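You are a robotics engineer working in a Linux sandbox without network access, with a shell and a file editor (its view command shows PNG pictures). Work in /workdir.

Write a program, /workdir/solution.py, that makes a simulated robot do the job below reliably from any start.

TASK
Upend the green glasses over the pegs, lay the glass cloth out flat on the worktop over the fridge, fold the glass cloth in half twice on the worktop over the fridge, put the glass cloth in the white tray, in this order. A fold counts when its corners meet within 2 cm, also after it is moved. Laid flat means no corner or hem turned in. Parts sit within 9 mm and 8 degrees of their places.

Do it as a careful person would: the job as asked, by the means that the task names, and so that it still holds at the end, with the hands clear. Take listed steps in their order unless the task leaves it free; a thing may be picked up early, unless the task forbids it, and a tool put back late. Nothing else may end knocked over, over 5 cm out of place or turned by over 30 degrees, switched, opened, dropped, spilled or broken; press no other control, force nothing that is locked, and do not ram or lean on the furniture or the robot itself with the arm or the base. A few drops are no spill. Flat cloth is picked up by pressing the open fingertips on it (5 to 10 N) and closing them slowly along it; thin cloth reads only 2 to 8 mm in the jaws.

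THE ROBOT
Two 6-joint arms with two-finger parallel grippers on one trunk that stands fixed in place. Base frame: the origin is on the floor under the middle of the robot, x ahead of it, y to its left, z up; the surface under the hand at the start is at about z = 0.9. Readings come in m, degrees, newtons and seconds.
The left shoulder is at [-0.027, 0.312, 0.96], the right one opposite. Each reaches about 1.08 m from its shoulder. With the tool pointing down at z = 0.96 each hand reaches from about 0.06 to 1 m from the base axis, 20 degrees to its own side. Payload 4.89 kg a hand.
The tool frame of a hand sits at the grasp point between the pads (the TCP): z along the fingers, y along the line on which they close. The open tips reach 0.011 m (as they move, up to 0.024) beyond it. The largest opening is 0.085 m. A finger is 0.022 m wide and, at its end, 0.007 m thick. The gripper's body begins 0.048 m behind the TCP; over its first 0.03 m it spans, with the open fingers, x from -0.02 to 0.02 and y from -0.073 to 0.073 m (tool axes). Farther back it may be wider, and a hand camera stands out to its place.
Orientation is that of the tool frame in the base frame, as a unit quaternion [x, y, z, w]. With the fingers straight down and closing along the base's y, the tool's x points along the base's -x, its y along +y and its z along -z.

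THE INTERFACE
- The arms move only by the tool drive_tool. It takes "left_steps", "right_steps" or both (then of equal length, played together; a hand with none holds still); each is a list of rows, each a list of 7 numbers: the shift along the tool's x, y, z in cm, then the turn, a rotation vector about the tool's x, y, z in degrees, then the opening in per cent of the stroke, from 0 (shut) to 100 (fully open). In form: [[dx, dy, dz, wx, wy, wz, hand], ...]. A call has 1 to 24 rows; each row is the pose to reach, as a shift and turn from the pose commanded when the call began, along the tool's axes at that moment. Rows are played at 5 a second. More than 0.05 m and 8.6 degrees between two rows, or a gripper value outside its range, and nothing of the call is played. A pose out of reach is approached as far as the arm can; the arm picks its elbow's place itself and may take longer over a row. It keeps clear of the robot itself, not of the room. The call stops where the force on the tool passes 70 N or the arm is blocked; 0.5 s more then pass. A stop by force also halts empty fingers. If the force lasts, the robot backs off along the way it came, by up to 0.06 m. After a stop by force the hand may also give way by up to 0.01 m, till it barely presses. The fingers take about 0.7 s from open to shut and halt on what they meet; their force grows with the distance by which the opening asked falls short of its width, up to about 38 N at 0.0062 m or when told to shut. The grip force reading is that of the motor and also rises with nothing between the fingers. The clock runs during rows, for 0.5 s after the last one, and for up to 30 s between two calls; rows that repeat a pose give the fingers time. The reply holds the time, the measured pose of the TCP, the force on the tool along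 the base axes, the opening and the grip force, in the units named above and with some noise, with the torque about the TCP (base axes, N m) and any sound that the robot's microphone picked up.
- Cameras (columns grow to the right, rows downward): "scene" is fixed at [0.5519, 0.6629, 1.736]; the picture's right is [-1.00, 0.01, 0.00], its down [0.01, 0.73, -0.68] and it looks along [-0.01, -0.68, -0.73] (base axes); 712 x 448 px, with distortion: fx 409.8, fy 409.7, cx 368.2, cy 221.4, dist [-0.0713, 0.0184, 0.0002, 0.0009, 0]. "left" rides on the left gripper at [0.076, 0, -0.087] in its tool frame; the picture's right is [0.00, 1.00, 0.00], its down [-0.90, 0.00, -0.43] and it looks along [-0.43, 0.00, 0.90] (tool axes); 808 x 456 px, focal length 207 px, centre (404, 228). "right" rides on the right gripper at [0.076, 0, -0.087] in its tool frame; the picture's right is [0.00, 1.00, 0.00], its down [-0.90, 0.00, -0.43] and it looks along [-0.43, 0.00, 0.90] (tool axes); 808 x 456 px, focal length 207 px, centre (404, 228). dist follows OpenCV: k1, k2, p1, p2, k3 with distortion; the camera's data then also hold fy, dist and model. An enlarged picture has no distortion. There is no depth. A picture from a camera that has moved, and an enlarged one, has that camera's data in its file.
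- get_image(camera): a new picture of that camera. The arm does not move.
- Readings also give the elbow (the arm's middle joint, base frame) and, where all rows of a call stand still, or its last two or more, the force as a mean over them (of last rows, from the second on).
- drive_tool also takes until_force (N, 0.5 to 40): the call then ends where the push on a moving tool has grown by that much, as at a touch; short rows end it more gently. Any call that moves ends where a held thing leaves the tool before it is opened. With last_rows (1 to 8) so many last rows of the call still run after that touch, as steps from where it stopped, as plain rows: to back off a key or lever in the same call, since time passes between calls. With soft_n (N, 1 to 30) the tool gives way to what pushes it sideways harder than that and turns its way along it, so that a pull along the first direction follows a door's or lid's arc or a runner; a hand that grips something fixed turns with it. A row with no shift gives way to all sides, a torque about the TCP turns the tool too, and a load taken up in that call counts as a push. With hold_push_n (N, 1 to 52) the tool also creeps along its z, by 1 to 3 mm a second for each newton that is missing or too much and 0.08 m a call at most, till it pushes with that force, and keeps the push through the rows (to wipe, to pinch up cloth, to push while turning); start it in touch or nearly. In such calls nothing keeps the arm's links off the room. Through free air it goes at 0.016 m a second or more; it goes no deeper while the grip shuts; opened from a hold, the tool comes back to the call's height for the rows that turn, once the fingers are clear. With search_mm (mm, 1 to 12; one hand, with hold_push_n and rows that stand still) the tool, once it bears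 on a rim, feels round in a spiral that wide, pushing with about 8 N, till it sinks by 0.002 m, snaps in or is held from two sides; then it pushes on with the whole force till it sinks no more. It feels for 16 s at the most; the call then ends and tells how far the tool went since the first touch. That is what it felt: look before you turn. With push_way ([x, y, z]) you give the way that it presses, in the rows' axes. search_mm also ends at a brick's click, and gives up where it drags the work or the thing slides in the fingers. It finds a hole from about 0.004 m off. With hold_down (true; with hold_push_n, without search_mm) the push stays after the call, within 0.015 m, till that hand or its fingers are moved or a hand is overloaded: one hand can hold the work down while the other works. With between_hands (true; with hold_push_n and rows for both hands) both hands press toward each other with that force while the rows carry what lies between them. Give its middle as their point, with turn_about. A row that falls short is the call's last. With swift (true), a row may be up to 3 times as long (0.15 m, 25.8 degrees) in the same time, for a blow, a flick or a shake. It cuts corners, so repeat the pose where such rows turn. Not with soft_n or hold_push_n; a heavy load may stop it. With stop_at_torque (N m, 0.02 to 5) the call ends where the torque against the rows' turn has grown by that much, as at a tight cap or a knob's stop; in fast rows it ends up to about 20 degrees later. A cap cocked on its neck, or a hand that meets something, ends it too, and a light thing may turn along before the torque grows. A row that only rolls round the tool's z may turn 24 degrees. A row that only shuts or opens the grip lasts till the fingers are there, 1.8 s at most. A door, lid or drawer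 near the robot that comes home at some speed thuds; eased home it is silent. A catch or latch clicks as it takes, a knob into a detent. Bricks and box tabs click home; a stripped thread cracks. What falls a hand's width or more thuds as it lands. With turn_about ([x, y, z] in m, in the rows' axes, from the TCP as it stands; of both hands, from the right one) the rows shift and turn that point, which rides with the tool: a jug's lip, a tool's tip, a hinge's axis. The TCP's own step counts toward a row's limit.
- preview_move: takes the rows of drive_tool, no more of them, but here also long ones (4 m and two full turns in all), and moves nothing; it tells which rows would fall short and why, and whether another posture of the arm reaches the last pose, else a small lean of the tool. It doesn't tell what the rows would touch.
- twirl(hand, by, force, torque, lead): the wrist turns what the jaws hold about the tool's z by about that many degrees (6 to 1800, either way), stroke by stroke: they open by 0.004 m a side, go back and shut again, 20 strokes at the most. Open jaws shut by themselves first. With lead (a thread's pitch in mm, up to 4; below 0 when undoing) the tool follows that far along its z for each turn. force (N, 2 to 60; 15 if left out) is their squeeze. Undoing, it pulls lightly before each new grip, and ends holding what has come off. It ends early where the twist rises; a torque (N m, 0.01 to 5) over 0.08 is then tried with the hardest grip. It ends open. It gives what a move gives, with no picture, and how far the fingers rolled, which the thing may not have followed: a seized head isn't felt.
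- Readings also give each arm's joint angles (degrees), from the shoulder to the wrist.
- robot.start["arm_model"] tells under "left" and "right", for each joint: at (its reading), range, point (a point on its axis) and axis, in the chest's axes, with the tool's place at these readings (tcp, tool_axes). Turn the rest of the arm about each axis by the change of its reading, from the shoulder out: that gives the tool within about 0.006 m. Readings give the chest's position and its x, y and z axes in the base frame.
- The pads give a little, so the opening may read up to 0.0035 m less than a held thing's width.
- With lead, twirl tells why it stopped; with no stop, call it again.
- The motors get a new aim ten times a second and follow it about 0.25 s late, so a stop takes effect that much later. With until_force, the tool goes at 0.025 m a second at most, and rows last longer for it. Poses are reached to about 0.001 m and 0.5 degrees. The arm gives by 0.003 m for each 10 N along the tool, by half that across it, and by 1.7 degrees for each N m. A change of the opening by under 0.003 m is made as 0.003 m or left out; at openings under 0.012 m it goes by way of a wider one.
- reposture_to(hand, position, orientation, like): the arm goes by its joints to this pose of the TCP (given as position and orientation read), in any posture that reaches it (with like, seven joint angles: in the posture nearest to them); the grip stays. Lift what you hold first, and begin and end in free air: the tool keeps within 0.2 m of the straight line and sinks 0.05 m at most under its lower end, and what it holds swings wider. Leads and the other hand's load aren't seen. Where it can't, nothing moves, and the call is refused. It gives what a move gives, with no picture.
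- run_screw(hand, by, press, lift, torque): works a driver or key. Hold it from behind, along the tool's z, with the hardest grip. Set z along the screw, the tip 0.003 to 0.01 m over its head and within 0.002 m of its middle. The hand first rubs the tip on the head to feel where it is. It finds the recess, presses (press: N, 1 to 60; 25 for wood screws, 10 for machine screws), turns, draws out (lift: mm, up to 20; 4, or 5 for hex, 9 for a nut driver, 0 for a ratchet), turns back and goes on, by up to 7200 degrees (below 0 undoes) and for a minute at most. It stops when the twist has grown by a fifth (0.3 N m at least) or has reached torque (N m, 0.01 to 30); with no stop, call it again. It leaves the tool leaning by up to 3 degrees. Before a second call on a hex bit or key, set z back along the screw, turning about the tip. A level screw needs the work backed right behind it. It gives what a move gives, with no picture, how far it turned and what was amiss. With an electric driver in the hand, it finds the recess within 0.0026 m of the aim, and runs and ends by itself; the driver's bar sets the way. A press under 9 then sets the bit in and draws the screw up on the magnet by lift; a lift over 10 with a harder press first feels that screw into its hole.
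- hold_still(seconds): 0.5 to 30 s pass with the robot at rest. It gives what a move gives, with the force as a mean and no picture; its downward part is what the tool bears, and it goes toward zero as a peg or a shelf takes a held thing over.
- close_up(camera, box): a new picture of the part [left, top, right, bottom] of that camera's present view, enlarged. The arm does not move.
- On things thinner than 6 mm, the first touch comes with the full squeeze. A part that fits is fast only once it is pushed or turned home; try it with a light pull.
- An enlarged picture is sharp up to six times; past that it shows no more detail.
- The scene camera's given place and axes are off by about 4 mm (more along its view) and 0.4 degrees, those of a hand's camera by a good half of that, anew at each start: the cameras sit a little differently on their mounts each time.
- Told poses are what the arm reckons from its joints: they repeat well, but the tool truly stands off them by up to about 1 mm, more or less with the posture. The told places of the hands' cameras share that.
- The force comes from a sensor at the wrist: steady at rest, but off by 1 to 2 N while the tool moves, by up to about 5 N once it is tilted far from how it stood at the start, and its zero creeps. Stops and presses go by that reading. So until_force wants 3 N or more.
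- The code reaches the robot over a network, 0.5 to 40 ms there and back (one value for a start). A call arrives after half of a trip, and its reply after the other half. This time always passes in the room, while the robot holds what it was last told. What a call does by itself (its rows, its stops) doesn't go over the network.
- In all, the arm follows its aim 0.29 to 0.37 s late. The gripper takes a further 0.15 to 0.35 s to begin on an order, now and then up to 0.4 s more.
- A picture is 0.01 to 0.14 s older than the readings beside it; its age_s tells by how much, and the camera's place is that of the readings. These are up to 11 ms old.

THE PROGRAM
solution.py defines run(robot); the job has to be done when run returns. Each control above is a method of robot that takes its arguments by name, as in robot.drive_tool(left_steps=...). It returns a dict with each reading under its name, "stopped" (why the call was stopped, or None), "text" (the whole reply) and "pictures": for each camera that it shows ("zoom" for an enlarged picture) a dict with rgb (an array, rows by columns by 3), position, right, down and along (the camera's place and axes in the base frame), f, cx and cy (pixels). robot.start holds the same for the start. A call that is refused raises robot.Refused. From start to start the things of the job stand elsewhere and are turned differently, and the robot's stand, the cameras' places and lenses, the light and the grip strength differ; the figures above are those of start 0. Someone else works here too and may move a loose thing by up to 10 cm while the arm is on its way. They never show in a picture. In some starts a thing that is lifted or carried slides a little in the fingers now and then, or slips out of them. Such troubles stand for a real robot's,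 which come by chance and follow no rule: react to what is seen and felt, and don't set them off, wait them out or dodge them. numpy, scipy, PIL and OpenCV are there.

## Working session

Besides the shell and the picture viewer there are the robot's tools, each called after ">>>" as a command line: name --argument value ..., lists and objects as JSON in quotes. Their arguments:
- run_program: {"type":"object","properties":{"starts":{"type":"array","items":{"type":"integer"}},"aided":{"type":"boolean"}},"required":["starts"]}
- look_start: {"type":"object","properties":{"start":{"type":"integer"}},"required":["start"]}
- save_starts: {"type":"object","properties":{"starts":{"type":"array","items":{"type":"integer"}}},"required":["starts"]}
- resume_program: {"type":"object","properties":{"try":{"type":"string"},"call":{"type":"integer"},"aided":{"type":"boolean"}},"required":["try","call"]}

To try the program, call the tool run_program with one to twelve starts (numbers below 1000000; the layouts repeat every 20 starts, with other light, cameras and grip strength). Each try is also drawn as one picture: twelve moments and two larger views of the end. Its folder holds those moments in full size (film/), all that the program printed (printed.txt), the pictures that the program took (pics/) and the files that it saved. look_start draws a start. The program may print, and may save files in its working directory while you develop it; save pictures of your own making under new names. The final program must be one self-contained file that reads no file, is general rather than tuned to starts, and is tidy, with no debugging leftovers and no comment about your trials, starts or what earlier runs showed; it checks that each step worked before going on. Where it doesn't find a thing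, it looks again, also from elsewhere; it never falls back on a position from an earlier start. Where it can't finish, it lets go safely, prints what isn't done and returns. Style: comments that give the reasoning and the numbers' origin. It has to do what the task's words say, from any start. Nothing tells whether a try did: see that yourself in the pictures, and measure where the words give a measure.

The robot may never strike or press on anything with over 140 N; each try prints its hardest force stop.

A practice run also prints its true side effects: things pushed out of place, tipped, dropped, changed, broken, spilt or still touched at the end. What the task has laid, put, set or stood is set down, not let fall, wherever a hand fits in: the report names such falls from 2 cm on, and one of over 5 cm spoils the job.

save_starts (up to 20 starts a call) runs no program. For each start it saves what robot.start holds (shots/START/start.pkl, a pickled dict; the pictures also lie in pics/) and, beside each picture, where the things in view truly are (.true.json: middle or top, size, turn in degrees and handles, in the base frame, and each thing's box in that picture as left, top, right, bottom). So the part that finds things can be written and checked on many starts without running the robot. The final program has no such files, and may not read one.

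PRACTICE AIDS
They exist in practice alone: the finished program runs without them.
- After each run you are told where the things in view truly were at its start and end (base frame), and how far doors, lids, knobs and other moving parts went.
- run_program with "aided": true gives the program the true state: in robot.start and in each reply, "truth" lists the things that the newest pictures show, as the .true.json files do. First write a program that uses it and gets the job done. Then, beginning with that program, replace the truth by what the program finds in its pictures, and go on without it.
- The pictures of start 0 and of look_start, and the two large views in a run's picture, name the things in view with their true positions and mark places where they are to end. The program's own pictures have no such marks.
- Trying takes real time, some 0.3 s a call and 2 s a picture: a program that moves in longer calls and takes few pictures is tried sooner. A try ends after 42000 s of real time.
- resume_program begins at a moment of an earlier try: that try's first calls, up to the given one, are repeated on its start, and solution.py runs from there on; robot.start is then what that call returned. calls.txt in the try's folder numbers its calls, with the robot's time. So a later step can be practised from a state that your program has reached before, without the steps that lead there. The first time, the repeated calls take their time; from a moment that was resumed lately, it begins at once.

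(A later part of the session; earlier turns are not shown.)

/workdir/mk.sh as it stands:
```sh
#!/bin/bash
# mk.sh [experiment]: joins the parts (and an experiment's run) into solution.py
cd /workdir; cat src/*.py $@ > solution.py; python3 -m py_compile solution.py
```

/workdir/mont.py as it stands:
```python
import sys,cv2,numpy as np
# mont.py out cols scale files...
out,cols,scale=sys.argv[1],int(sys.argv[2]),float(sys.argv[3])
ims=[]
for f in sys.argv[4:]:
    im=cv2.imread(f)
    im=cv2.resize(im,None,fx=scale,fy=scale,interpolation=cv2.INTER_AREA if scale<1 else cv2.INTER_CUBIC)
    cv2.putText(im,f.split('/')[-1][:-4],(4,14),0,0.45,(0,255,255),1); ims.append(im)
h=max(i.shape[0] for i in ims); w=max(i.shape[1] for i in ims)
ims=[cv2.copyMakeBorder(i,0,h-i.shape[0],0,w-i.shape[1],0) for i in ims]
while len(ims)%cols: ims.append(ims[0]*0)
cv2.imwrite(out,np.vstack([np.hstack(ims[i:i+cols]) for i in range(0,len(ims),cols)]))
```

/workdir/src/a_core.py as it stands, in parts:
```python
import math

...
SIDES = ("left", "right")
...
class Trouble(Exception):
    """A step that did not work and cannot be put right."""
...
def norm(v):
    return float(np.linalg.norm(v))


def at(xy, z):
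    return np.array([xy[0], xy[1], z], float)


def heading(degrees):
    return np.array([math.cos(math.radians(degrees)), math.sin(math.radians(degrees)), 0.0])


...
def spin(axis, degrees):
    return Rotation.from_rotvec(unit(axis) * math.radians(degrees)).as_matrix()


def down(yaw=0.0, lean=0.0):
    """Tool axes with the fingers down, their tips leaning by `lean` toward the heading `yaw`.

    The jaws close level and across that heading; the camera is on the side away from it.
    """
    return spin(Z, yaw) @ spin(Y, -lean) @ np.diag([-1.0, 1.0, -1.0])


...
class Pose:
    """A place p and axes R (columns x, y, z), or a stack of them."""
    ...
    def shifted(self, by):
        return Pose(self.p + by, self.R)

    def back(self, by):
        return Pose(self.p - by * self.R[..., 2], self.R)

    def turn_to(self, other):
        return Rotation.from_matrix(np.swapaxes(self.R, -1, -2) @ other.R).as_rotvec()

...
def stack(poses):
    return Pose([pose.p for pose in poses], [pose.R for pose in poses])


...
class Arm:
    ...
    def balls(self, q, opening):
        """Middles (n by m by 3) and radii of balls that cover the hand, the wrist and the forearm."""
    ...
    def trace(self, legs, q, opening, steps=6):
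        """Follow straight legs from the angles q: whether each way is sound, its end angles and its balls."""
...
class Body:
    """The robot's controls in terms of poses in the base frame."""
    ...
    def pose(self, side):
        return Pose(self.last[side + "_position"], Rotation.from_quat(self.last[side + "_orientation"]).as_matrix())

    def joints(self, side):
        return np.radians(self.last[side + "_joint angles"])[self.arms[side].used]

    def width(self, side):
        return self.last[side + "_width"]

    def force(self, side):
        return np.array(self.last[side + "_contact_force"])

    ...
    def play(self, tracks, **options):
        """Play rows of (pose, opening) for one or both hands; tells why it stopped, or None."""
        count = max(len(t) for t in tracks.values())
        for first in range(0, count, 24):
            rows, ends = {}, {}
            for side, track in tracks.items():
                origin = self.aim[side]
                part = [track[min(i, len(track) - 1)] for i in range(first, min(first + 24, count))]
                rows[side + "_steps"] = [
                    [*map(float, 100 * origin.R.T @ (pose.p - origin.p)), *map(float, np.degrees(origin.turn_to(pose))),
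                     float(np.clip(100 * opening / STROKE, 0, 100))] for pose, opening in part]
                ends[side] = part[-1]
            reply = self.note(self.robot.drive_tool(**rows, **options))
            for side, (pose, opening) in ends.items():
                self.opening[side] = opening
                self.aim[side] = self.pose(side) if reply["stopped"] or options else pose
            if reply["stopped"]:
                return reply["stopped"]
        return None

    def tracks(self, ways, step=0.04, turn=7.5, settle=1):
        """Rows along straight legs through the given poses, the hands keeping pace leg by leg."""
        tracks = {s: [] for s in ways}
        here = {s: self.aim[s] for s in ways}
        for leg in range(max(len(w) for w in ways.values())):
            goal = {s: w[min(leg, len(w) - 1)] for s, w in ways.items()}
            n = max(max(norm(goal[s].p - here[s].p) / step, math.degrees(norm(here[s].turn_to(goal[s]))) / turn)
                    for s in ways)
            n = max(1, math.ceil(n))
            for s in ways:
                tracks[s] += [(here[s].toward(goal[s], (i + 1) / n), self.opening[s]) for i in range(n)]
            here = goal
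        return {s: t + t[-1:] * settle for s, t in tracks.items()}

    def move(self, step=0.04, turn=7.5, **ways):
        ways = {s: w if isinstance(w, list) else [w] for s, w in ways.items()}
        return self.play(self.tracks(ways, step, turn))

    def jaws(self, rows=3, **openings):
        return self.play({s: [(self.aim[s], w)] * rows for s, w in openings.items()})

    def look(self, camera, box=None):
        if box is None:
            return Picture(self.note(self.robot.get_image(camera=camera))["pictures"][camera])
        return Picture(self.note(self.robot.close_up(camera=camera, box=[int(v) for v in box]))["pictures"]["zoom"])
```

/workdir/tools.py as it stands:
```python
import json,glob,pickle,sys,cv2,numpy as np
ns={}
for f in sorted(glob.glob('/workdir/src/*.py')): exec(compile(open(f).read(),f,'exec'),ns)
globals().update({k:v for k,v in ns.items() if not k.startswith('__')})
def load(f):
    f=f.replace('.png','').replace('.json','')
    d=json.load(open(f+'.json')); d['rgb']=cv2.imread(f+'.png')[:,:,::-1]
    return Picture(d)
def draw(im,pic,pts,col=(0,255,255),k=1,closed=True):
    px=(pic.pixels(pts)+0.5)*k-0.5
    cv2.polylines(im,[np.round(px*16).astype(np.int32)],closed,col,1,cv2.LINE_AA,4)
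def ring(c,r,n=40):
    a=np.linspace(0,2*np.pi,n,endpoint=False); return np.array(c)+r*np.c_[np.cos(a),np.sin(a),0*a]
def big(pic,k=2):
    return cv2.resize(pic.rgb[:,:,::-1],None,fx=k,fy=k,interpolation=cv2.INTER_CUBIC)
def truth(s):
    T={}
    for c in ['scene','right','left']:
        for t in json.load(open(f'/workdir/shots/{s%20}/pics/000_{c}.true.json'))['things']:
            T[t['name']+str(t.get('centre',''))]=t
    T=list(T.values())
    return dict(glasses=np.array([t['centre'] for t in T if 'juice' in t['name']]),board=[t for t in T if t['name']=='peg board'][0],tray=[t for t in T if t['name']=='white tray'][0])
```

```bash
cd /workdir; sed -i 's/^import math$/import functools\nimport math/' src/a_core.py; cat > src/b_room.py <<'EOF'
# The fixed kitchen, measured in the hand cameras' pictures.
TABLE = 0.9
FRONT_EDGE, BACK_WALL, SIDE_WALL = 0.30, 1.08, -0.60

# The things' sizes, measured the same way.
GLASS_RADIUS, GLASS_HEIGHT = 0.024, 0.14
BOARD_LENGTH, BOARD_WIDTH, BOARD_TOP = 0.36, 0.08, TABLE + 0.014
PEG_PITCH, PEG_FOOT, PEG_HEAD, PEG_TOP = 0.07, 0.016, 0.007, TABLE + 0.095
PEG_STEPS = PEG_PITCH * np.arange(-2, 3)

# 17 mm below a glass's end the pads lie on it in full and the links above them still clear it.
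GRIP_DEPTH = 0.017
# At this height a held glass clears the glasses on the pegs by 2 cm.
CARRY = BOARD_TOP + 2 * GLASS_HEIGHT - GRIP_DEPTH + 0.02
HUB = np.array([0.55, -0.15, CARRY])
TAKE_OPENING, LEAVE_OPENING = 0.074, 0.06


def wall_gap(balls):
    """For each way, the least gap between its balls and the two walls."""
    middles, radii = balls
    return (np.minimum(middles[..., 1] - SIDE_WALL, BACK_WALL - middles[..., 0]) - radii).min(-1)


def post_gap(balls, xy, top, radius=GLASS_RADIUS):
    """For each way, the least gap between its balls and an upright cylinder on the worktop."""
    middles, radii = balls
    aside = np.maximum(np.linalg.norm(middles[..., :2] - xy[:2], axis=-1) - radius, 0)
    return (np.hypot(aside, np.maximum(middles[..., 2] - top, 0)) - radii).min(-1)


class Approaches:
    """All the ways in which the right hand can come down on the top end of an upright glass."""

    def __init__(self, arm, hub_joints, xy, top, opening, leans=(0, 15, 25, 35, 43, 50)):
        self.angles = np.array([(yaw, lean) for lean in leans for yaw in range(-150, 151, 10)], float)
        hubs = stack([Pose(HUB, down(0, lean)) for _, lean in self.angles])
        over = stack([Pose(at(xy, CARRY), down(*angles)) for angles in self.angles])
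        on = over.shifted((top - GRIP_DEPTH - CARRY) * Z)
        sound, q, swept = arm.trace([hubs, over, on], hub_joints, opening, steps=3)
        self.balls = arm.balls(q, opening)
        self.room = np.where(sound, wall_gap(swept), -1.0)
        self.gaps = {}

    def best(self, posts):
        """(merit, gap, yaw, lean) of the best way among the posts (x, y, top)."""
        for post in posts:
            if post not in self.gaps:
                self.gaps[post] = post_gap(self.balls, np.array(post), post[2])
        gap = np.min([self.room] + [self.gaps[post] for post in posts], axis=0)
        # A gap of 3 cm is ample; among ample ways the least twisted one wins.
        merit = -np.exp(-np.clip(gap, -0.1, 0.03) / 0.008) - np.abs(self.angles) @ [2e-4, 4e-4]
        i = int(np.argmax(merit))
        return merit[i], gap[i], *self.angles[i]


def plan_order(takes, puts, standing, pegs, others):
    """Which glass to take next and which peg to put it on, so that all later steps keep room too.

    takes and puts hold the Approaches for the posts in standing and pegs; others are there throughout.
    """
    @functools.cache
    def search(glasses, free):
        if not glasses or not free:
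            return 0.0, None
        filled = [pegs[j] for j in range(len(pegs)) if j not in free] + others
        options = []
        for i in glasses:
            posts = [standing[k] for k in glasses - {i}] + filled
            take = takes[i].best(posts)[0]
            options += [(take + puts[j].best(posts)[0] + search(glasses - {i}, free - {j})[0], (i, j)) for j in free]
        return max(options)

    return search(frozenset(range(len(standing))), frozenset(range(len(pegs))))[1]


EOF
cat > t_plan.py <<'EOF'
from tools import *
import time
class R: pass
r=R(); r.start=pickle.load(open('shots/0/start.pkl','rb')); b=Body(r)
arm=b.arms['right']; qh=arm.trace([stack([Pose(HUB,down())])],b.joints('right'),0.08)[1][0]
for s in range(20):
    t=truth(s); t0=time.time()
    st=[(g[0],g[1],1.04) for g in t['glasses']]
    pegs=[(*(np.array(t['board']['centre'])+k*heading(t['board']['yaw']))[:2],BOARD_TOP+.14) for k in PEG_STEPS]
    takes=[Approaches(arm,qh,p,p[2],TAKE_OPENING) for p in st]; puts=[Approaches(arm,qh,p,p[2],LEAVE_OPENING) for p in pegs]
    others=[];out=''
    while st:
        i,j=plan_order(takes,puts,st,pegs,others)
        g=st.pop(i); T=takes.pop(i); P=puts.pop(j); pg=pegs.pop(j)
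        a=T.best(st+others); c=P.best(st+others); others.append(pg)
        out+=f' | {g[1]:.2f} {a[1]*1000:.0f}({a[2]:.0f},{a[3]:.0f}) {pg[1]:.2f} {c[1]*1000:.0f}({c[2]:.0f},{c[3]:.0f})'
    print(s,f'{time.time()-t0:.1f}',out)
EOF
python3 t_plan.py
```

```text
0 0.9  | -0.37 32(70,0) -0.39 39(0,15) | -0.44 36(-70,15) -0.32 30(-60,35) | -0.52 33(-60,35) -0.25 30(-60,35) | -0.28 69(0,0) -0.19 30(-60,35) | -0.13 126(0,0) -0.12 29(-60,43)
1 0.9  | -0.36 30(0,0) -0.49 30(-70,25) | -0.45 30(-40,15) -0.42 30(-70,15) | -0.54 31(-80,35) -0.35 30(-70,15) | -0.28 51(0,0) -0.29 29(-70,25) | -0.18 86(0,0) -0.22 26(-70,43)
2 0.9  | -0.37 34(10,0) -0.42 32(-20,15) | -0.45 30(-60,15) -0.14 102(0,25) | -0.52 34(-60,35) -0.21 30(80,35) | -0.28 34(-50,0) -0.35 21(-60,25) | -0.20 126(0,0) -0.28 11(70,25)
3 0.9  | -0.45 31(-60,15) -0.38 42(0,15) | -0.53 31(-70,35) -0.32 32(-70,43) | -0.34 31(-20,0) -0.25 26(-60,35) | -0.27 105(0,0) -0.18 25(-60,43) | -0.09 107(0,0) -0.11 18(-50,43)
4 0.9  | -0.43 33(-30,15) -0.44 30(-40,15) | -0.54 32(-80,35) -0.30 55(0,0) | -0.25 31(-60,0) -0.37 30(-70,0) | -0.33 90(0,0) -0.17 55(0,0) | -0.14 83(0,0) -0.23 30(-70,0)
5 0.8  | -0.12 81(0,0) -0.28 65(0,0) | -0.36 31(70,0) -0.42 37(-30,15) | -0.44 33(-40,15) -0.35 33(-80,0) | -0.56 26(-90,43) -0.15 54(0,0) | -0.29 55(0,0) -0.22 33(-80,0)
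6 0.9  | -0.34 31(30,0) -0.39 39(0,15) | -0.42 31(-20,15) -0.11 102(0,25) | -0.53 32(-70,35) -0.18 29(70,25) | -0.28 89(0,0) -0.25 31(70,15) | -0.12 126(0,0) -0.32 26(80,15)
7 0.9  | -0.44 32(-70,15) -0.48 35(-60,25) | -0.53 31(-70,35) -0.34 53(0,0) | -0.27 31(-60,0) -0.41 29(-90,15) | -0.35 52(0,0) -0.20 53(0,0) | -0.08 105(0,0) -0.27 30(-80,0)
8 0.9  | -0.35 29(40,0) -0.39 41(0,25) | -0.44 33(-60,15) -0.32 31(-60,35) | -0.53 36(-70,35) -0.25 31(-60,35) | -0.26 37(-20,0) -0.19 30(-60,43) | -0.17 99(0,0) -0.12 29(-60,50)
9 0.9  | -0.25 36(20,0) -0.17 102(0,25) | -0.44 33(-80,15) -0.24 30(60,25) | -0.53 33(-70,35) -0.37 51(0,15) | -0.36 64(0,0) -0.31 23(70,25) | -0.10 126(0,0) -0.44 15(-90,25)
10 0.9  | -0.41 27(-70,0) -0.43 36(-20,25) | -0.51 35(-50,35) -0.36 33(-60,25) | -0.34 36(0,0) -0.29 33(-60,25) | -0.26 56(0,0) -0.23 33(-60,25) | -0.11 126(0,0) -0.16 33(-60,25)
11 0.9  | -0.27 28(80,0) -0.20 71(0,15) | -0.35 36(0,0) -0.27 36(80,15) | -0.50 30(-70,25) -0.48 34(-60,25) | -0.34 83(0,0) -0.41 33(-80,15) | -0.16 114(0,0) -0.34 24(80,15)
12 0.9  | -0.06 100(0,0) -0.34 55(0,15) | -0.36 32(-60,0) -0.48 33(-40,35) | -0.26 90(0,0) -0.21 57(0,0) | -0.44 34(-40,15) -0.28 34(-70,0) | -0.54 32(-80,35) -0.41 27(-70,15)
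13 1.0  | -0.36 30(-40,0) -0.43 33(-30,15) | -0.44 32(-50,15) -0.15 102(0,25) | -0.53 33(-70,35) -0.22 33(70,25) | -0.28 82(0,0) -0.36 28(-80,15) | -0.12 126(0,0) -0.29 23(70,15)
14 1.0  | -0.34 36(70,0) -0.39 36(0,0) | -0.27 40(0,0) -0.25 54(0,0) | -0.44 31(-30,15) -0.32 31(80,0) | -0.55 32(-90,43) -0.53 29(-60,43) | -0.17 110(0,0) -0.46 28(-90,15)
15 1.0  | -0.36 31(60,0) -0.38 51(0,0) | -0.45 32(-40,15) -0.24 52(0,15) | -0.52 37(-60,35) -0.51 39(-50,43) | -0.28 49(0,0) -0.44 29(-90,15) | -0.17 123(0,0) -0.31 30(-80,0)
16 0.9  | -0.45 33(-60,15) -0.51 35(-60,35) | -0.53 32(-70,35) -0.38 51(0,0) | -0.26 31(-60,0) -0.44 27(-90,15) | -0.35 66(0,0) -0.24 54(0,0) | -0.18 93(0,0) -0.31 32(-80,0)
17 1.0  | -0.44 33(-40,15) -0.44 34(-50,15) | -0.53 35(-70,35) -0.37 32(-70,25) | -0.31 51(0,0) -0.30 32(-70,25) | -0.26 44(0,0) -0.23 31(-70,35) | -0.13 126(0,0) -0.17 24(-60,35)
18 1.0  | -0.35 35(-70,0) -0.33 51(0,0) | -0.43 32(-30,15) -0.19 53(0,0) | -0.55 34(-90,43) -0.47 39(-50,25) | -0.27 44(0,0) -0.40 30(80,0) | -0.12 126(0,0) -0.26 30(80,0)
19 1.0  | -0.45 30(-60,15) -0.51 40(-60,35) | -0.53 30(-60,35) -0.37 54(0,0) | -0.35 32(20,0) -0.23 54(0,0) | -0.26 43(0,0) -0.44 29(-80,15) | -0.15 111(0,0) -0.30 35(-80,0)
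```

```bash
cd /workdir; cat > exp/e2.py <<'EOF'
MEETING = Pose([0.55, -0.02, 1.06], down(-70, 52))
UPWARD = -MEETING.R[:, 0]
ACROSS = np.cross(UPWARD, MEETING.R[:, 2])
MEETING_AXES = np.array([ACROSS, np.cross(UPWARD, ACROSS), UPWARD]).T
def meet(lean, off=0.0):
    return Pose(MEETING.p + UPWARD * (GLASS_HEIGHT / 2 - GRIP_DEPTH + off), MEETING_AXES @ down(0, lean))
def rolled(a): return Pose(MEETING.p, MEETING.R @ spin(Z, a))
def run(robot):
    b = Body(robot)
    def log(n,st=None):
        print(f"{b.last['time']:.1f} {n} {st} L w={b.width('left')} F={b.force('left')} R w={b.width('right')} F={b.force('right')} err",[np.round((b.pose(s).p-b.aim[s].p)*1000,1).tolist() for s in SIDES])
    T=robot.start['truth']; T=T['things'] if isinstance(T,dict) else T
    st=[(*t['centre'][:2],1.04) for t in T if 'juice' in t['name']]
    bd=[t for t in T if t['name']=='peg board'][0]
    pegs=[(*(np.array(bd['centre'])+k*heading(bd['yaw']))[:2],BOARD_TOP+.14) for k in PEG_STEPS]
    b.move(left=Pose([0.45,0.2,1.2],down(-30,20)))
    b.move(left=MEETING.back(0.12))
    for p,R in [((0.62,-0.33,1.24),down(0,0)),((0.70,-0.2,1.22),down(-50,10)),((0.72,-0.3,1.22),down(40,0)),((0.62,-0.1,1.2),down(-45,35))]:
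        b.move(right=Pose(p,R)); b.look('right'); b.look('right',[202,40,606,268])
    b.move(right=Pose(HUB,down()))
    arm=b.arms['right']; qh=b.joints('right')
    takes=[Approaches(arm,qh,p,p[2],TAKE_OPENING) for p in st]; puts=[Approaches(arm,qh,p,p[2],LEAVE_OPENING) for p in pegs]
    others=[]
    while st:
        i,j=plan_order(takes,puts,st,pegs,others)
        g=st.pop(i); A=takes.pop(i).best(st+others); pg=pegs.pop(j); B=puts.pop(j).best(st+others); others.append(pg)
        print('glass',g,A,'peg',pg,B)
        b.opening['right']=TAKE_OPENING; b.opening['left']=TAKE_OPENING
        R=down(*A[2:]); over=Pose(at(g,CARRY),R)
        log('over',b.move(right=[Pose(HUB,down(0,A[3])),over,Pose(at(g,1.09),R)]))
        b.look('right')
        log('down',b.play(b.tracks({'right':[Pose(at(g,1.04-GRIP_DEPTH),R)]},0.01),until_force=6))
        log('shut',b.jaws(right=0.038,rows=4))
        log('up',b.move(right=[over,Pose(HUB,down(0,A[3])),meet(A[3],0.03),meet(A[3])]))
        b.look('left'); b.look('right')
        log('left in',b.move(left=[MEETING.back(0.04),MEETING],step=0.02))
        log('left shut',b.jaws(left=0.038,rows=4))
        log('right open',b.jaws(right=TAKE_OPENING))
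        log('right off',b.move(right=[meet(A[3],0.09),meet(B[3],0.09)]))
        log('roll',b.move(left=[rolled(90),rolled(180)],turn=15))
        b.look('left'); b.look('right')
        log('right in',b.move(right=meet(B[3]),step=0.02))
        log('right shut',b.jaws(right=0.038,rows=4))
        log('left open',b.jaws(left=TAKE_OPENING))
        log('left off',b.move(left=rolled(180).back(0.12)))
        log('left off',b.move(left=[rolled(90).back(0.12),MEETING.back(0.12)],turn=15))
        b.look('left'); b.look('right')
        R=down(*B[2:]); over=Pose(at(pg,CARRY),R)
        log('over peg',b.move(right=[meet(B[3],0.03),Pose(HUB,down(0,B[3])),over,Pose(at(pg,PEG_TOP+0.14-GRIP_DEPTH+0.012),R)]))
        b.look('right')
        log('down',b.play(b.tracks({'right':[Pose(at(pg,BOARD_TOP+0.14-GRIP_DEPTH-0.008),R)]},0.005),until_force=5)); print(b.last['text'][:200], b.pose('right').p)
        log('open',b.jaws(right=LEAVE_OPENING))
        log('up',b.move(right=[over,Pose(HUB,down(0,B[3]))]))
    b.move(right=Pose([0.62,-0.33,1.24],down())); b.look('right'); b.look('right',[202,40,606,268]); b.look('scene')
    b.move(right=Pose(HUB,down()))
EOF
./mk.sh exp/e2.py
```

```text
(no output)
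```

>>> run_program --starts '[0]' --aided true

```text
start 0: the program crashed; ended at 143 s after 79 calls; force stops 2, the hardest at 94 N; side effects: none; picture: runs/005_start0/film.png
truly, at the start (base frame, m): peg board middle [0.861, -0.254, 0.947], turned -72.0 degrees; green juice glass middle [0.638, -0.128, 0.97], turned -93.0 degrees; green juice glass middle [0.671, -0.285, 0.97], turned -112.0 degrees; green juice glass middle [0.689, -0.37, 0.97], turned -83.0 degrees; green juice glass middle [0.68, -0.442, 0.97], turned -90.0 degrees; green juice glass middle [0.675, -0.522, 0.97], turned -99.0 degrees; glass cloth middle [0.473, -0.271, 0.916], its own corners [[0.364, -0.347, 0.901], [0.594, -0.361, 0.903], [0.588, -0.199, 0.901], [0.357, -0.215, 0.901]], 28% lying open; worktop over the fridge top [0.57, 0.06, 0.9], turned -90.0 degrees; cloth tray top [0.454, -0.483, 0.904], turned -1.0 degrees; white tray middle [0.454, -0.483, 0.915], turned -1.0 degrees
truly, at the end (base frame, m): peg board middle [0.861, -0.254, 0.947], turned -72.0 degrees; green juice glass middle [0.638, -0.127, 0.97], turned -94.0 degrees; green juice glass middle [0.671, -0.285, 0.97], turned -112.0 degrees; green juice glass middle [0.306, -0.081, 0.023], turned -1.0 degrees; green juice glass middle [0.552, -0.178, 0.924], turned -86.0 degrees; green juice glass middle [0.675, 0.03, 0.924], turned -61.0 degrees; glass cloth middle [0.476, -0.274, 0.915], its own corners [[0.364, -0.347, 0.901], [0.597, -0.364, 0.903], [0.597, -0.201, 0.901], [0.356, -0.215, 0.901]], 30% lying open; worktop over the fridge top [0.57, 0.06, 0.9], turned -90.0 degrees; cloth tray top [0.454, -0.483, 0.904], turned -1.0 degrees; kitchen scale tare button middle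 [0.864, 0.205, 0.919], slid to -0.0 (shut 0.0, open 0.002)
truly, parts that move: kitchen scale tare button slides from 0 (shut) to 2 (open) mm: -0 at the start, -0 to -0 on the way, -0 at the end; fridge wall switch turns from 0 (shut) to 14 (open) degrees: -0 at the start, -0 to -0 on the way, -0 at the end
w=0.0605 F=[1.6 0.7 0.1] err [[-0.3, 0.7, -0.8], [0.0, 0.0, 0.0]]
120.4 up None L w=0.0749 F=[ 0.4  1.7 -0.8] R w=0.0605 F=[-0.5  0.6 -1.6] err [[-0.4, 0.6, -0.8], [0.0, 0.6, 1.0]]
glass (0.675, -0.522, 1.04) (np.float64(-0.04951774585600911), np.float64(0.033353747847950144), np.float64(-60.0), np.float64(35.0)) peg (np.float64(0.861), np.float64(-0.254), 1.054) (np.float64(-0.049964503016227235), np.float64(0.02984945267588436), np.float64(-60.0), np.float64(35.0))
124.4 over None L w=0.0749 F=[ 0.5  1.7 -1.7] R w=0.0745 F=[1.5 0.5 0. ] err [[-0.4, 0.7, -0.8], [-0.2, 0.8, 0.1]]
128.0 down None L w=0.0749 F=[ 0.3  1.9 -1.4] R w=0.0745 F=[ 1.3  0.7 -0.1] err [[-0.4, 0.8, -0.8], [0.0, 0.0, 0.0]]
130.0 shut None L w=0.0749 F=[ 0.3  2.  -1.5] R w=0.0464 F=[1.3 0.5 0.2] err [[-0.4, 0.7, -0.8], [-0.1, 0.0, 0.1]]
135.8 up None L w=0.0788 F=[-20.2  28.3 -11.6] R w=0.0472 F=[ 17.6 -23.9  14.3] err [[-5.5, 7.9, -8.8], [5.9, -8.5, 8.6]]
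137.6 left in stopped in row 6 (left hand): the held thing left the tool; the commanded pose is now the measured one L w=0.0807 F=[-8.6  1.5  0.7] R w=0.0468 F=[ 5.3  2.9 -5.2] err [[0.0, 0.0, 0.0], [17.5, 0.3, 4.8]]
139.4 left shut None L w=0.0413 F=[-2.3  3.6  0.7] R w=0.0472 F=[-0.3  1.1 -4.7] err [[1.9, 1.9, 1.0], [16.8, 0.1, 5.5]]
141.4 right open None L w=0.0382 F=[ 0.8  2.2 -1.4] R w=0.0741 F=[-3.2  2.3 -1.6] err [[2.3, 1.5, 0.8], [16.0, 0.4, 5.5]]
143.0 right off None L w=0.0382 F=[ 0.6  2.4 -1.3] R w=0.0741 F=[-3.5  2.8 -1.9] err [[2.3, 1.4, 0.7], [13.7, -0.3, 5.3]]
Traceback (most recent call last):
  File "solution.py", line 392, in run
    log('roll',b.move(left=[rolled(90),rolled(180)],turn=15))
               ~~~~~~^^^^^^^^^^^^^^^^^^^^^^^^^^^^^^^^^^^^^^^
  File "solution.py", line 267, in move
    return self.play(self.tracks(ways, step, turn))
           ~~~~~~~~~^^^^^^^^^^^^^^^^^^^^^^^^^^^^^^^
  File "solution.py", line 243, in play
    reply = self.note(self.robot.drive_tool(**rows, **options))
                      ~~~~~~~~~~~~~~~~~~~~~^^^^^^^^^^^^^^^^^^^
Refused: row 1 steps farther than a row can; nothing moved
```

```bash
cd /workdir; head -36 runs/005_start0/printed.txt | sed 's/np.float64//g' | cut -c1-220
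```

```text
glass (0.689, -0.37, 1.04) ((-0.03751774585600911), (0.03234277816158189), (70.0), (0.0)) peg ((0.9042623792124926), (-0.3871479122813215), 1.054) ((-0.02951774585600911), (0.03946883280156682), (0.0), (15.0))
23.1 over None L w=0.085 F=[ 0.1  2.1 -1.5] R w=0.0745 F=[0.1 0.  0.4] err [[-0.5, 0.5, 0.0], [-0.1, -0.2, 0.2]]
26.6 down None L w=0.085 F=[-0.4  2.2 -2. ] R w=0.0741 F=[0.1 0.6 0.3] err [[-0.5, 0.5, 0.0], [0.0, 0.0, 0.0]]
28.6 shut None L w=0.085 F=[ 0.1  2.  -1.8] R w=0.0472 F=[0.3 0.2 0.6] err [[-0.5, 0.5, 0.0], [0.1, -0.1, 0.1]]
33.9 up None L w=0.085 F=[ 0.7  1.4 -1.5] R w=0.0472 F=[-2.4  1.6 -1. ] err [[-0.4, 0.4, 0.0], [0.0, -0.1, 0.3]]
36.0 left in None L w=0.0745 F=[ 0.2  2.6 -1.2] R w=0.0472 F=[-2.2  1.7 -1.6] err [[-0.5, 0.4, -0.3], [0.0, -0.1, 0.6]]
38.6 left shut None L w=0.0468 F=[ 0.3  2.1 -1.4] R w=0.0472 F=[-2.1  2.2 -1. ] err [[-0.5, 0.5, -0.3], [-0.1, -0.0, 0.5]]
40.2 right open None L w=0.0468 F=[ 0.2  2.6 -1.6] R w=0.0749 F=[-2.2  1.5 -0.2] err [[-0.5, 0.4, -0.6], [-0.1, -0.0, 0.5]]
42.0 right off None L w=0.0468 F=[ 0.   2.6 -1.8] R w=0.0749 F=[-2.6  2.1 -0.8] err [[-0.6, 0.3, -0.6], [-0.5, -0.6, 0.4]]
44.7 roll None L w=0.0468 F=[ 0.5  1.7 -1.7] R w=0.0749 F=[-3.   1.9 -0.8] err [[-0.6, -1.1, 0.0], [-0.5, -0.4, 0.3]]
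46.6 right in None L w=0.0468 F=[ 0.3  1.7 -1.9] R w=0.0749 F=[-2.7  1.9 -0.5] err [[-0.4, -1.2, -0.2], [-0.1, -0.1, 0.7]]
49.4 right shut stopped in row 4 (right hand): the held thing left the tool; the commanded pose is now the measured one L w=0.0468 F=[ 0.8  3.6 -1.6] R w=0.0382 F=[-3.1  0.8 -0.4] err [[0.2, -0.8, -0.2], [0.0, 0.0, 0.0]]
51.2 left open None L w=0.0749 F=[ 0.5  2.2 -1.2] R w=0.0382 F=[-2.8  1.6 -0.6] err [[0.2, -0.8, -0.3], [0.0, 0.1, 0.0]]
52.1 left off None L w=0.0749 F=[-0.4  2.1 -1.3] R w=0.0382 F=[-2.7  1.9 -0.7] err [[26.5, -77.5, -61.7], [-0.1, 0.3, 0.0]]
53.9 left off stopped in row 7 (left hand): the force on the tool passed its limit at 78 N (the readings are from after the stop) (hand on the other arm); the commanded pose is now the measured one L w=0.0757 F=[ 1.6  5.
58.8 over peg None L w=0.0725 F=[ 0.2  1.5 -1.1] R w=0.0382 F=[ 0.   0.2 -0.8] err [[-0.9, -1.8, 1.6], [4.1, -5.2, -5.0]]
63.9 down None L w=0.0725 F=[ 0.5  1.6 -0.6] R w=0.0382 F=[-0.2  0.1 -0.1] err [[-0.9, -1.8, 1.6], [0.0, 0.0, 0.0]]
time: 63.9
left_position: [0.525, -0.0213, 1.0768]
left_orientation: [0.817, 0.362, -0.029, 0.447]
left_contact_force: [0.5, 1.6, -0.6]
left_ft_torque: [-0.24, 0.04, -0.19]
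left_width: 0.0725
left_gri [ 0.9075 -0.3926  1.024 ]
65.7 open None L w=0.0725 F=[ 0.3  1.4 -1.1] R w=0.0605 F=[-0.2  0.6  0. ] err [[-0.9, -1.8, 1.6], [0.0, 0.0, 0.1]]
69.8 up None L w=0.0725 F=[ 0.8  1.8 -1.2] R w=0.0605 F=[-0.3  0.3 -0.5] err [[-1.0, -1.8, 1.6], [0.2, -0.7, 0.1]]
glass (0.68, -0.442, 1.04) ((-0.04351774585600911), (0.03623851144597187), (-70.0), (15.0)) peg ((0.8826311896062463), (-0.32057395614066075), 1.054) ((-0.049964503016227096), (0.02984945267588441), (-60.0), (35.0))
73.8 over None L w=0.0725 F=[ 0.8  1.8 -0.9] R w=0.0745 F=[0.9 0.1 0. ] err [[-0.9, -1.8, 1.6], [0.2, -0.3, 0.4]]
77.3 down None L w=0.0725 F=[ 0.7  1.9 -0.9] R w=0.0745 F=[1.  0.1 0.6] err [[-0.9, -1.8, 1.6], [0.0, 0.0, 0.0]]
79.4 shut None L w=0.0725 F=[ 0.7  2.  -0.8] R w=0.0464 F=[ 0.8 -0.2  0.5] err [[-0.9, -1.8, 1.6], [0.0, 0.0, 0.1]]
84.6 up None L w=0.0753 F=[-3.2 10.  -4.6] R w=0.0456 F=[ 0.7 -7.   1.5] err [[-1.6, 1.2, 0.5], [1.0, -1.8, 1.9]]
88.3 left in None L w=0.0753 F=[ 1.1  1.7 -0.3] R w=0.0456 F=[-2.9  1.9 -2. ] err [[-0.8, -1.4, 1.4], [0.0, 0.6, -0.8]]
90.3 left shut None L w=0.046 F=[ 0.7  2.1 -1.1] R w=0.0456 F=[-2.9  1.9 -2. ] err [[-1.0, -1.2, 1.3], [0.2, 0.6, -0.8]]
92.2 right open None L w=0.0456 F=[ 0.4  1.6 -1.1] R w=0.0745 F=[-3.   1.9 -0.9] err [[-0.9, -1.4, 1.0], [0.3, 0.6, -0.9]]
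94.2 right off None L w=0.0456 F=[ 0.3  1.6 -1.2] R w=0.0745 F=[-3.1  2.5 -1.6] err [[-1.0, -1.5, 1.0], [-0.5, 0.9, -0.7]]
96.8 roll None L w=0.0456 F=[ 0.4  2.7 -0.7] R w=0.0745 F=[-3.2  2.5 -1.5] err [[-1.0, -2.4, 1.2], [-0.3, 1.0, -0.8]]
```

View /workdir/runs/005_start0/film.png

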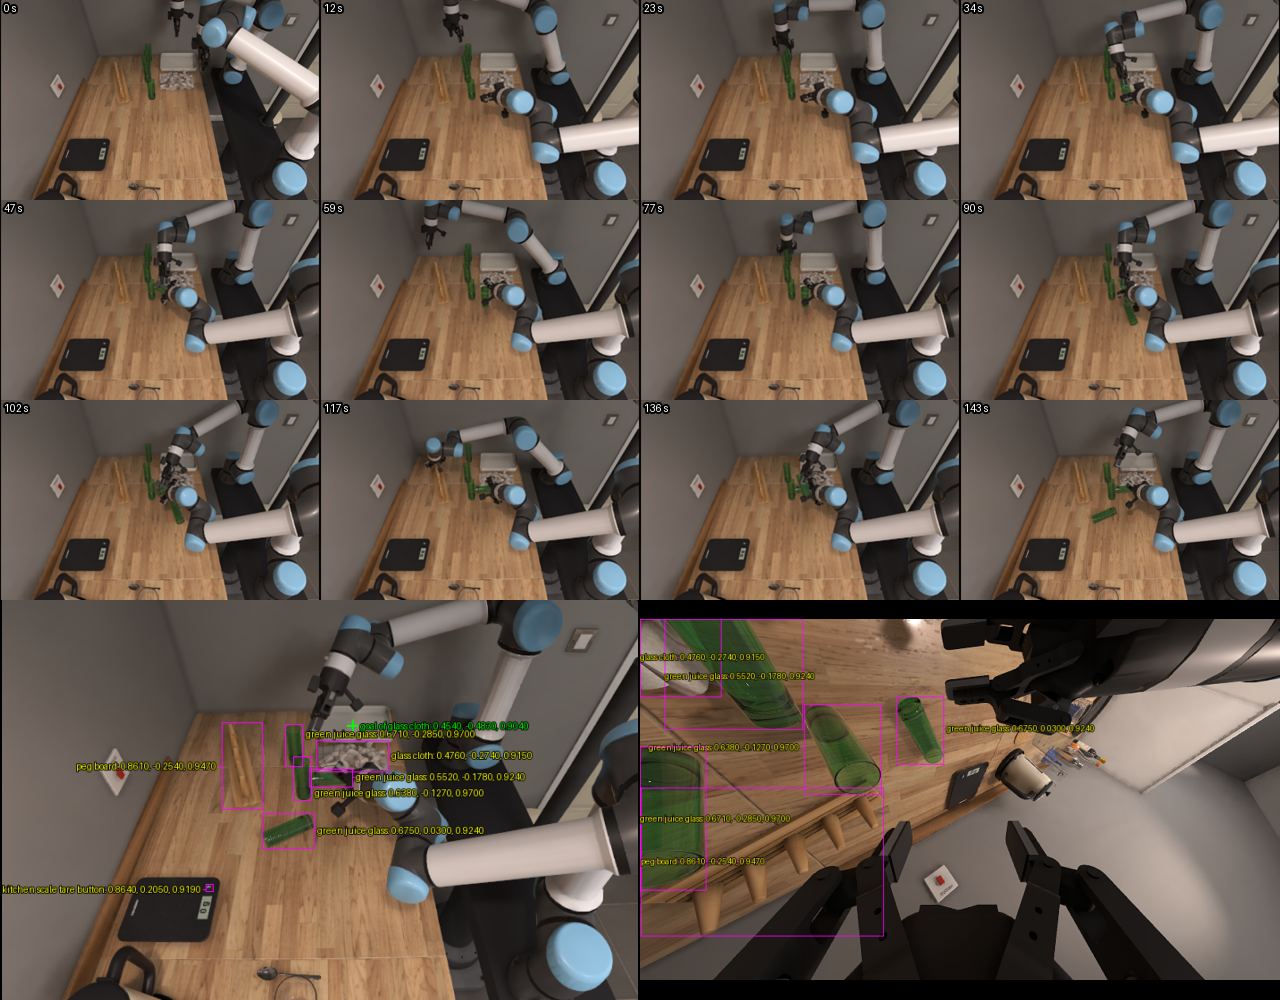

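```bash
cd /workdir; ls runs/005_start0/pics/*.png | xargs -n1 basename | tr '\n' ' '; sed -n 17,36p runs/005_start0/calls.txt | tr '\n' ';'; python3 mont.py v/a.png 2 0.8 $(ls runs/005_start0/pics/*.png | sed -n 13,18p)
```

```text
000_left.png 000_right.png 000_scene.png 005_right.png 006_zoom.png 008_right.png 009_zoom.png 012_right.png 013_zoom.png 015_right.png 016_zoom.png 021_right.png 027_left.png 028_right.png 035_left.png 036_right.png 044_left.png 045_right.png 048_right.png 055_right.png 061_left.png 062_right.png 070_left.png 071_right.png 078_left.png 079_right.png 082_right.png 089_right.png 094_left.png 095_right.png 17 23.1 s get_image;18 26.6 s drive_tool;19 28.6 s drive_tool;20 33.9 s drive_tool;21 33.9 s get_image;22 33.9 s get_image;23 36.0 s drive_tool;24 38.6 s drive_tool;25 40.2 s drive_tool;26 42.0 s drive_tool;27 44.7 s drive_tool;28 44.7 s get_image;29 44.7 s get_image;30 46.6 s drive_tool;31 49.4 s drive_tool;32 51.2 s drive_tool;33 52.1 s drive_tool;34 53.9 s drive_tool;35 54.0 s get_image;36 54.0 s get_image;
```

View /workdir/v/a.png

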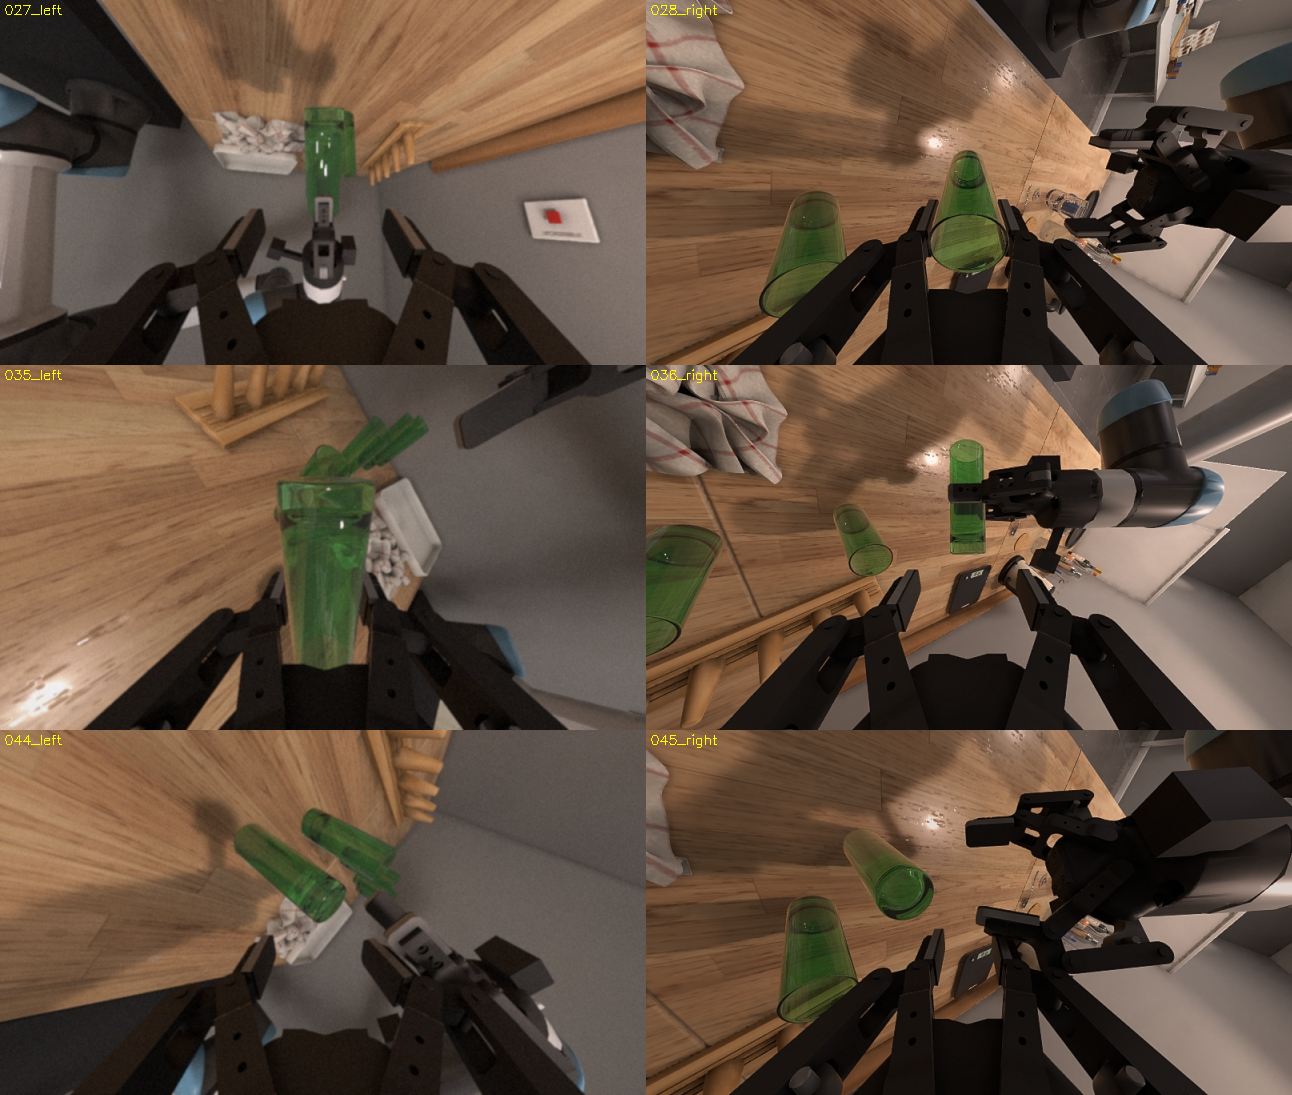

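```bash
cd /workdir; python3 - <<'EOF'
s=open('src/a_core.py').read()
old=s[s.index('            for side, (pose, opening) in ends.items():'):s.index('    def tracks(')]
new='''            stopped = reply["stopped"]
            for side, (pose, opening) in ends.items():
                now = self.pose(side)
                # A loaded arm gives by a few millimetres; more than this means that it fell short.
                short = norm(now.p - pose.p) > 0.012 or norm(now.turn_to(pose)) > math.radians(4)
                if short and not options:
                    stopped = stopped or "the %s hand fell short" % side
                self.opening[side] = opening
                self.aim[side] = now if stopped or options else pose
            if stopped:
                return stopped
        return None

'''
open('src/a_core.py','w').write(s.replace(old,new))
s=open('exp/e2.py').read()
s=s.replace("spin(Z, a))","spin(Z, -a))").replace("for s in SIDES])\n","for s in SIDES])\n        if st and n!='down': print(b.last['text']); raise Trouble(st)\n")
open('exp/e2.py','w').write(s)
EOF
./mk.sh exp/e2.py
```

```text
(no output)
```

>>> run_program --starts '[0]' --aided true

```text
start 0: the program ran to its end; ended at 277 s after 150 calls; force stops 0; side effects: none; picture: runs/006_start0/film.png
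truly, at the start (base frame, m): peg board middle [0.861, -0.254, 0.947], turned -72.0 degrees; green juice glass middle [0.638, -0.128, 0.97], turned -93.0 degrees; green juice glass middle [0.671, -0.285, 0.97], turned -112.0 degrees; green juice glass middle [0.689, -0.37, 0.97], turned -83.0 degrees; green juice glass middle [0.68, -0.442, 0.97], turned -90.0 degrees; green juice glass middle [0.675, -0.522, 0.97], turned -99.0 degrees; glass cloth middle [0.473, -0.271, 0.916], its own corners [[0.364, -0.347, 0.901], [0.594, -0.361, 0.903], [0.588, -0.199, 0.901], [0.357, -0.215, 0.901]], 28% lying open; worktop over the fridge top [0.57, 0.06, 0.9], turned -90.0 degrees; cloth tray top [0.454, -0.483, 0.904], turned -1.0 degrees; white tray middle [0.454, -0.483, 0.915], turned -1.0 degrees
truly, at the end (base frame, m): peg board middle [0.86, -0.254, 0.947], turned -72.0 degrees; green juice glass middle [0.817, -0.118, 0.986], turned -147.0 degrees; green juice glass middle [0.838, -0.186, 0.986], turned -127.0 degrees; green juice glass middle [0.904, -0.384, 0.986], turned -27.0 degrees; green juice glass middle [0.883, -0.32, 0.986], turned 140.0 degrees; green juice glass middle [0.862, -0.252, 0.986], turned 161.0 degrees; glass cloth middle [0.473, -0.271, 0.916], its own corners [[0.364, -0.347, 0.901], [0.594, -0.361, 0.903], [0.588, -0.199, 0.901], [0.357, -0.215, 0.901]], 28% lying open; worktop over the fridge top [0.57, 0.06, 0.9], turned -90.0 degrees; cloth tray top [0.454, -0.483, 0.904], turned -1.0 degrees; kitchen scale tare button middle [0.864, 0.205, 0.919], slid to -0.0 (shut 0.0, open 0.002); teaspoon middle [0.65, 0.415, 0.907], turned -4.0 degrees
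truly, parts that move: kitchen scale tare button slides from 0 (shut) to 2 (open) mm: -0 at the start, -0 to -0 on the way, -0 at the end; fridge wall switch turns from 0 (shut) to 14 (open) degrees: -0 at the start, -0 to -0 on the way, -0 at the end
.3  0.5  0.4] err [[-0.3, 0.2, -0.6], [1.1, 0.3, 1.1]]
230.9 down None L w=0.0745 F=[ 0.1  2.3 -1.4] R w=0.0745 F=[0.2 0.4 0.6] err [[-0.2, 0.3, -0.6], [0.0, 0.0, 0.0]]
232.9 shut None L w=0.0745 F=[ 0.   2.4 -1.2] R w=0.0476 F=[-0.1 -0.3  1.2] err [[-0.2, 0.3, -0.6], [0.0, -0.2, 0.2]]
236.7 up None L w=0.0745 F=[ 0.7  2.  -1.2] R w=0.0472 F=[-2.5  1.5 -0.8] err [[-0.1, 0.4, -0.7], [-0.3, -0.2, -0.2]]
238.8 left in None L w=0.0745 F=[ 1.3  2.7 -1.3] R w=0.0472 F=[-2.3  1.8 -0.9] err [[-0.1, -0.4, 0.4], [-0.4, -0.4, -0.1]]
240.9 left shut None L w=0.0468 F=[ 1.4  2.5 -1.4] R w=0.0472 F=[-2.8  1.9 -0.6] err [[0.0, 0.0, 0.5], [-0.5, -0.4, -0.1]]
242.7 right open None L w=0.0468 F=[ 1.5  2.4 -1.5] R w=0.0749 F=[-2.4  2.   0.2] err [[0.0, -0.1, -0.5], [-0.5, -0.4, -0.1]]
245.3 right off None L w=0.0468 F=[ 0.4  2.7 -1.4] R w=0.0749 F=[-3.4  2.9 -1.4] err [[-0.1, -0.2, -0.5], [-0.0, -1.3, -0.3]]
248.6 roll None L w=0.0468 F=[ 1.7  2.1 -1.5] R w=0.0749 F=[-3.2  2.7 -1.4] err [[-0.4, -0.6, -0.4], [-0.0, -1.2, -0.5]]
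250.4 right in None L w=0.0468 F=[ 1.3  2.3 -1. ] R w=0.0749 F=[-3.4  2.2 -1.1] err [[-0.4, -0.5, -0.4], [-0.9, -0.5, -0.2]]
252.5 right shut None L w=0.0468 F=[-0.3  2.3 -1.3] R w=0.0468 F=[-2.1  2.2 -1.3] err [[-0.4, 0.1, -0.2], [-0.7, -0.7, -0.4]]
254.5 left open None L w=0.0741 F=[ 0.7  2.  -1.2] R w=0.0468 F=[-3.1  2.5 -1.3] err [[-0.4, 0.1, -0.2], [-0.8, -0.4, -0.5]]
255.9 left off None L w=0.0741 F=[ 0.8  2.3 -2. ] R w=0.0468 F=[-2.9  2.8 -1.4] err [[-0.6, 0.2, -1.4], [-0.9, -0.3, -0.5]]
259.1 left off None L w=0.0741 F=[ 0.4  2.2 -1.3] R w=0.0468 F=[-3.2  2.8 -1.5] err [[-0.4, 0.1, -1.0], [-0.8, -0.5, -0.5]]
263.5 over peg None L w=0.0737 F=[-0.2  2.2 -1.2] R w=0.0468 F=[ 2.5  1.  -0.9] err [[-0.4, 0.1, -1.1], [-0.8, -0.1, 0.5]]
268.4 down stopped in row 22 (right hand): the force on the tool changed by as much as was asked; the commanded pose now lies on the row's line, as far along as the tool got L w=0.0741 F=[ 0.3  2.2 -1.1] R w=0.0468 F=[2.8 1.  0.9] err [[-0.4, 0.2, -1.0], [0.0, 0.0, 0.0]]
time: 268.4
left_position: [0.5173, 0.0691, 1.1329]
left_orientation: [0.515, 0.734, -0.253, 0.363]
left_contact_force: [0.3, 2.2, -1.1]
left_ft_torque: [-0.33, 0.0, -0.18]
left_width: 0.0741
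left_gri [ 0.8179 -0.1201  1.0362]
270.0 open None L w=0.0741 F=[ 0.1  2.2 -1.2] R w=0.0601 F=[2.1 0.8 0.4] err [[-0.4, 0.2, -1.0], [0.0, 0.0, 0.0]]
273.5 up None L w=0.0741 F=[ 0.7  2.6 -1.2] R w=0.0601 F=[-0.4  1.3 -1.3] err [[-0.5, -0.2, -1.1], [0.5, 0.9, 0.8]]
```

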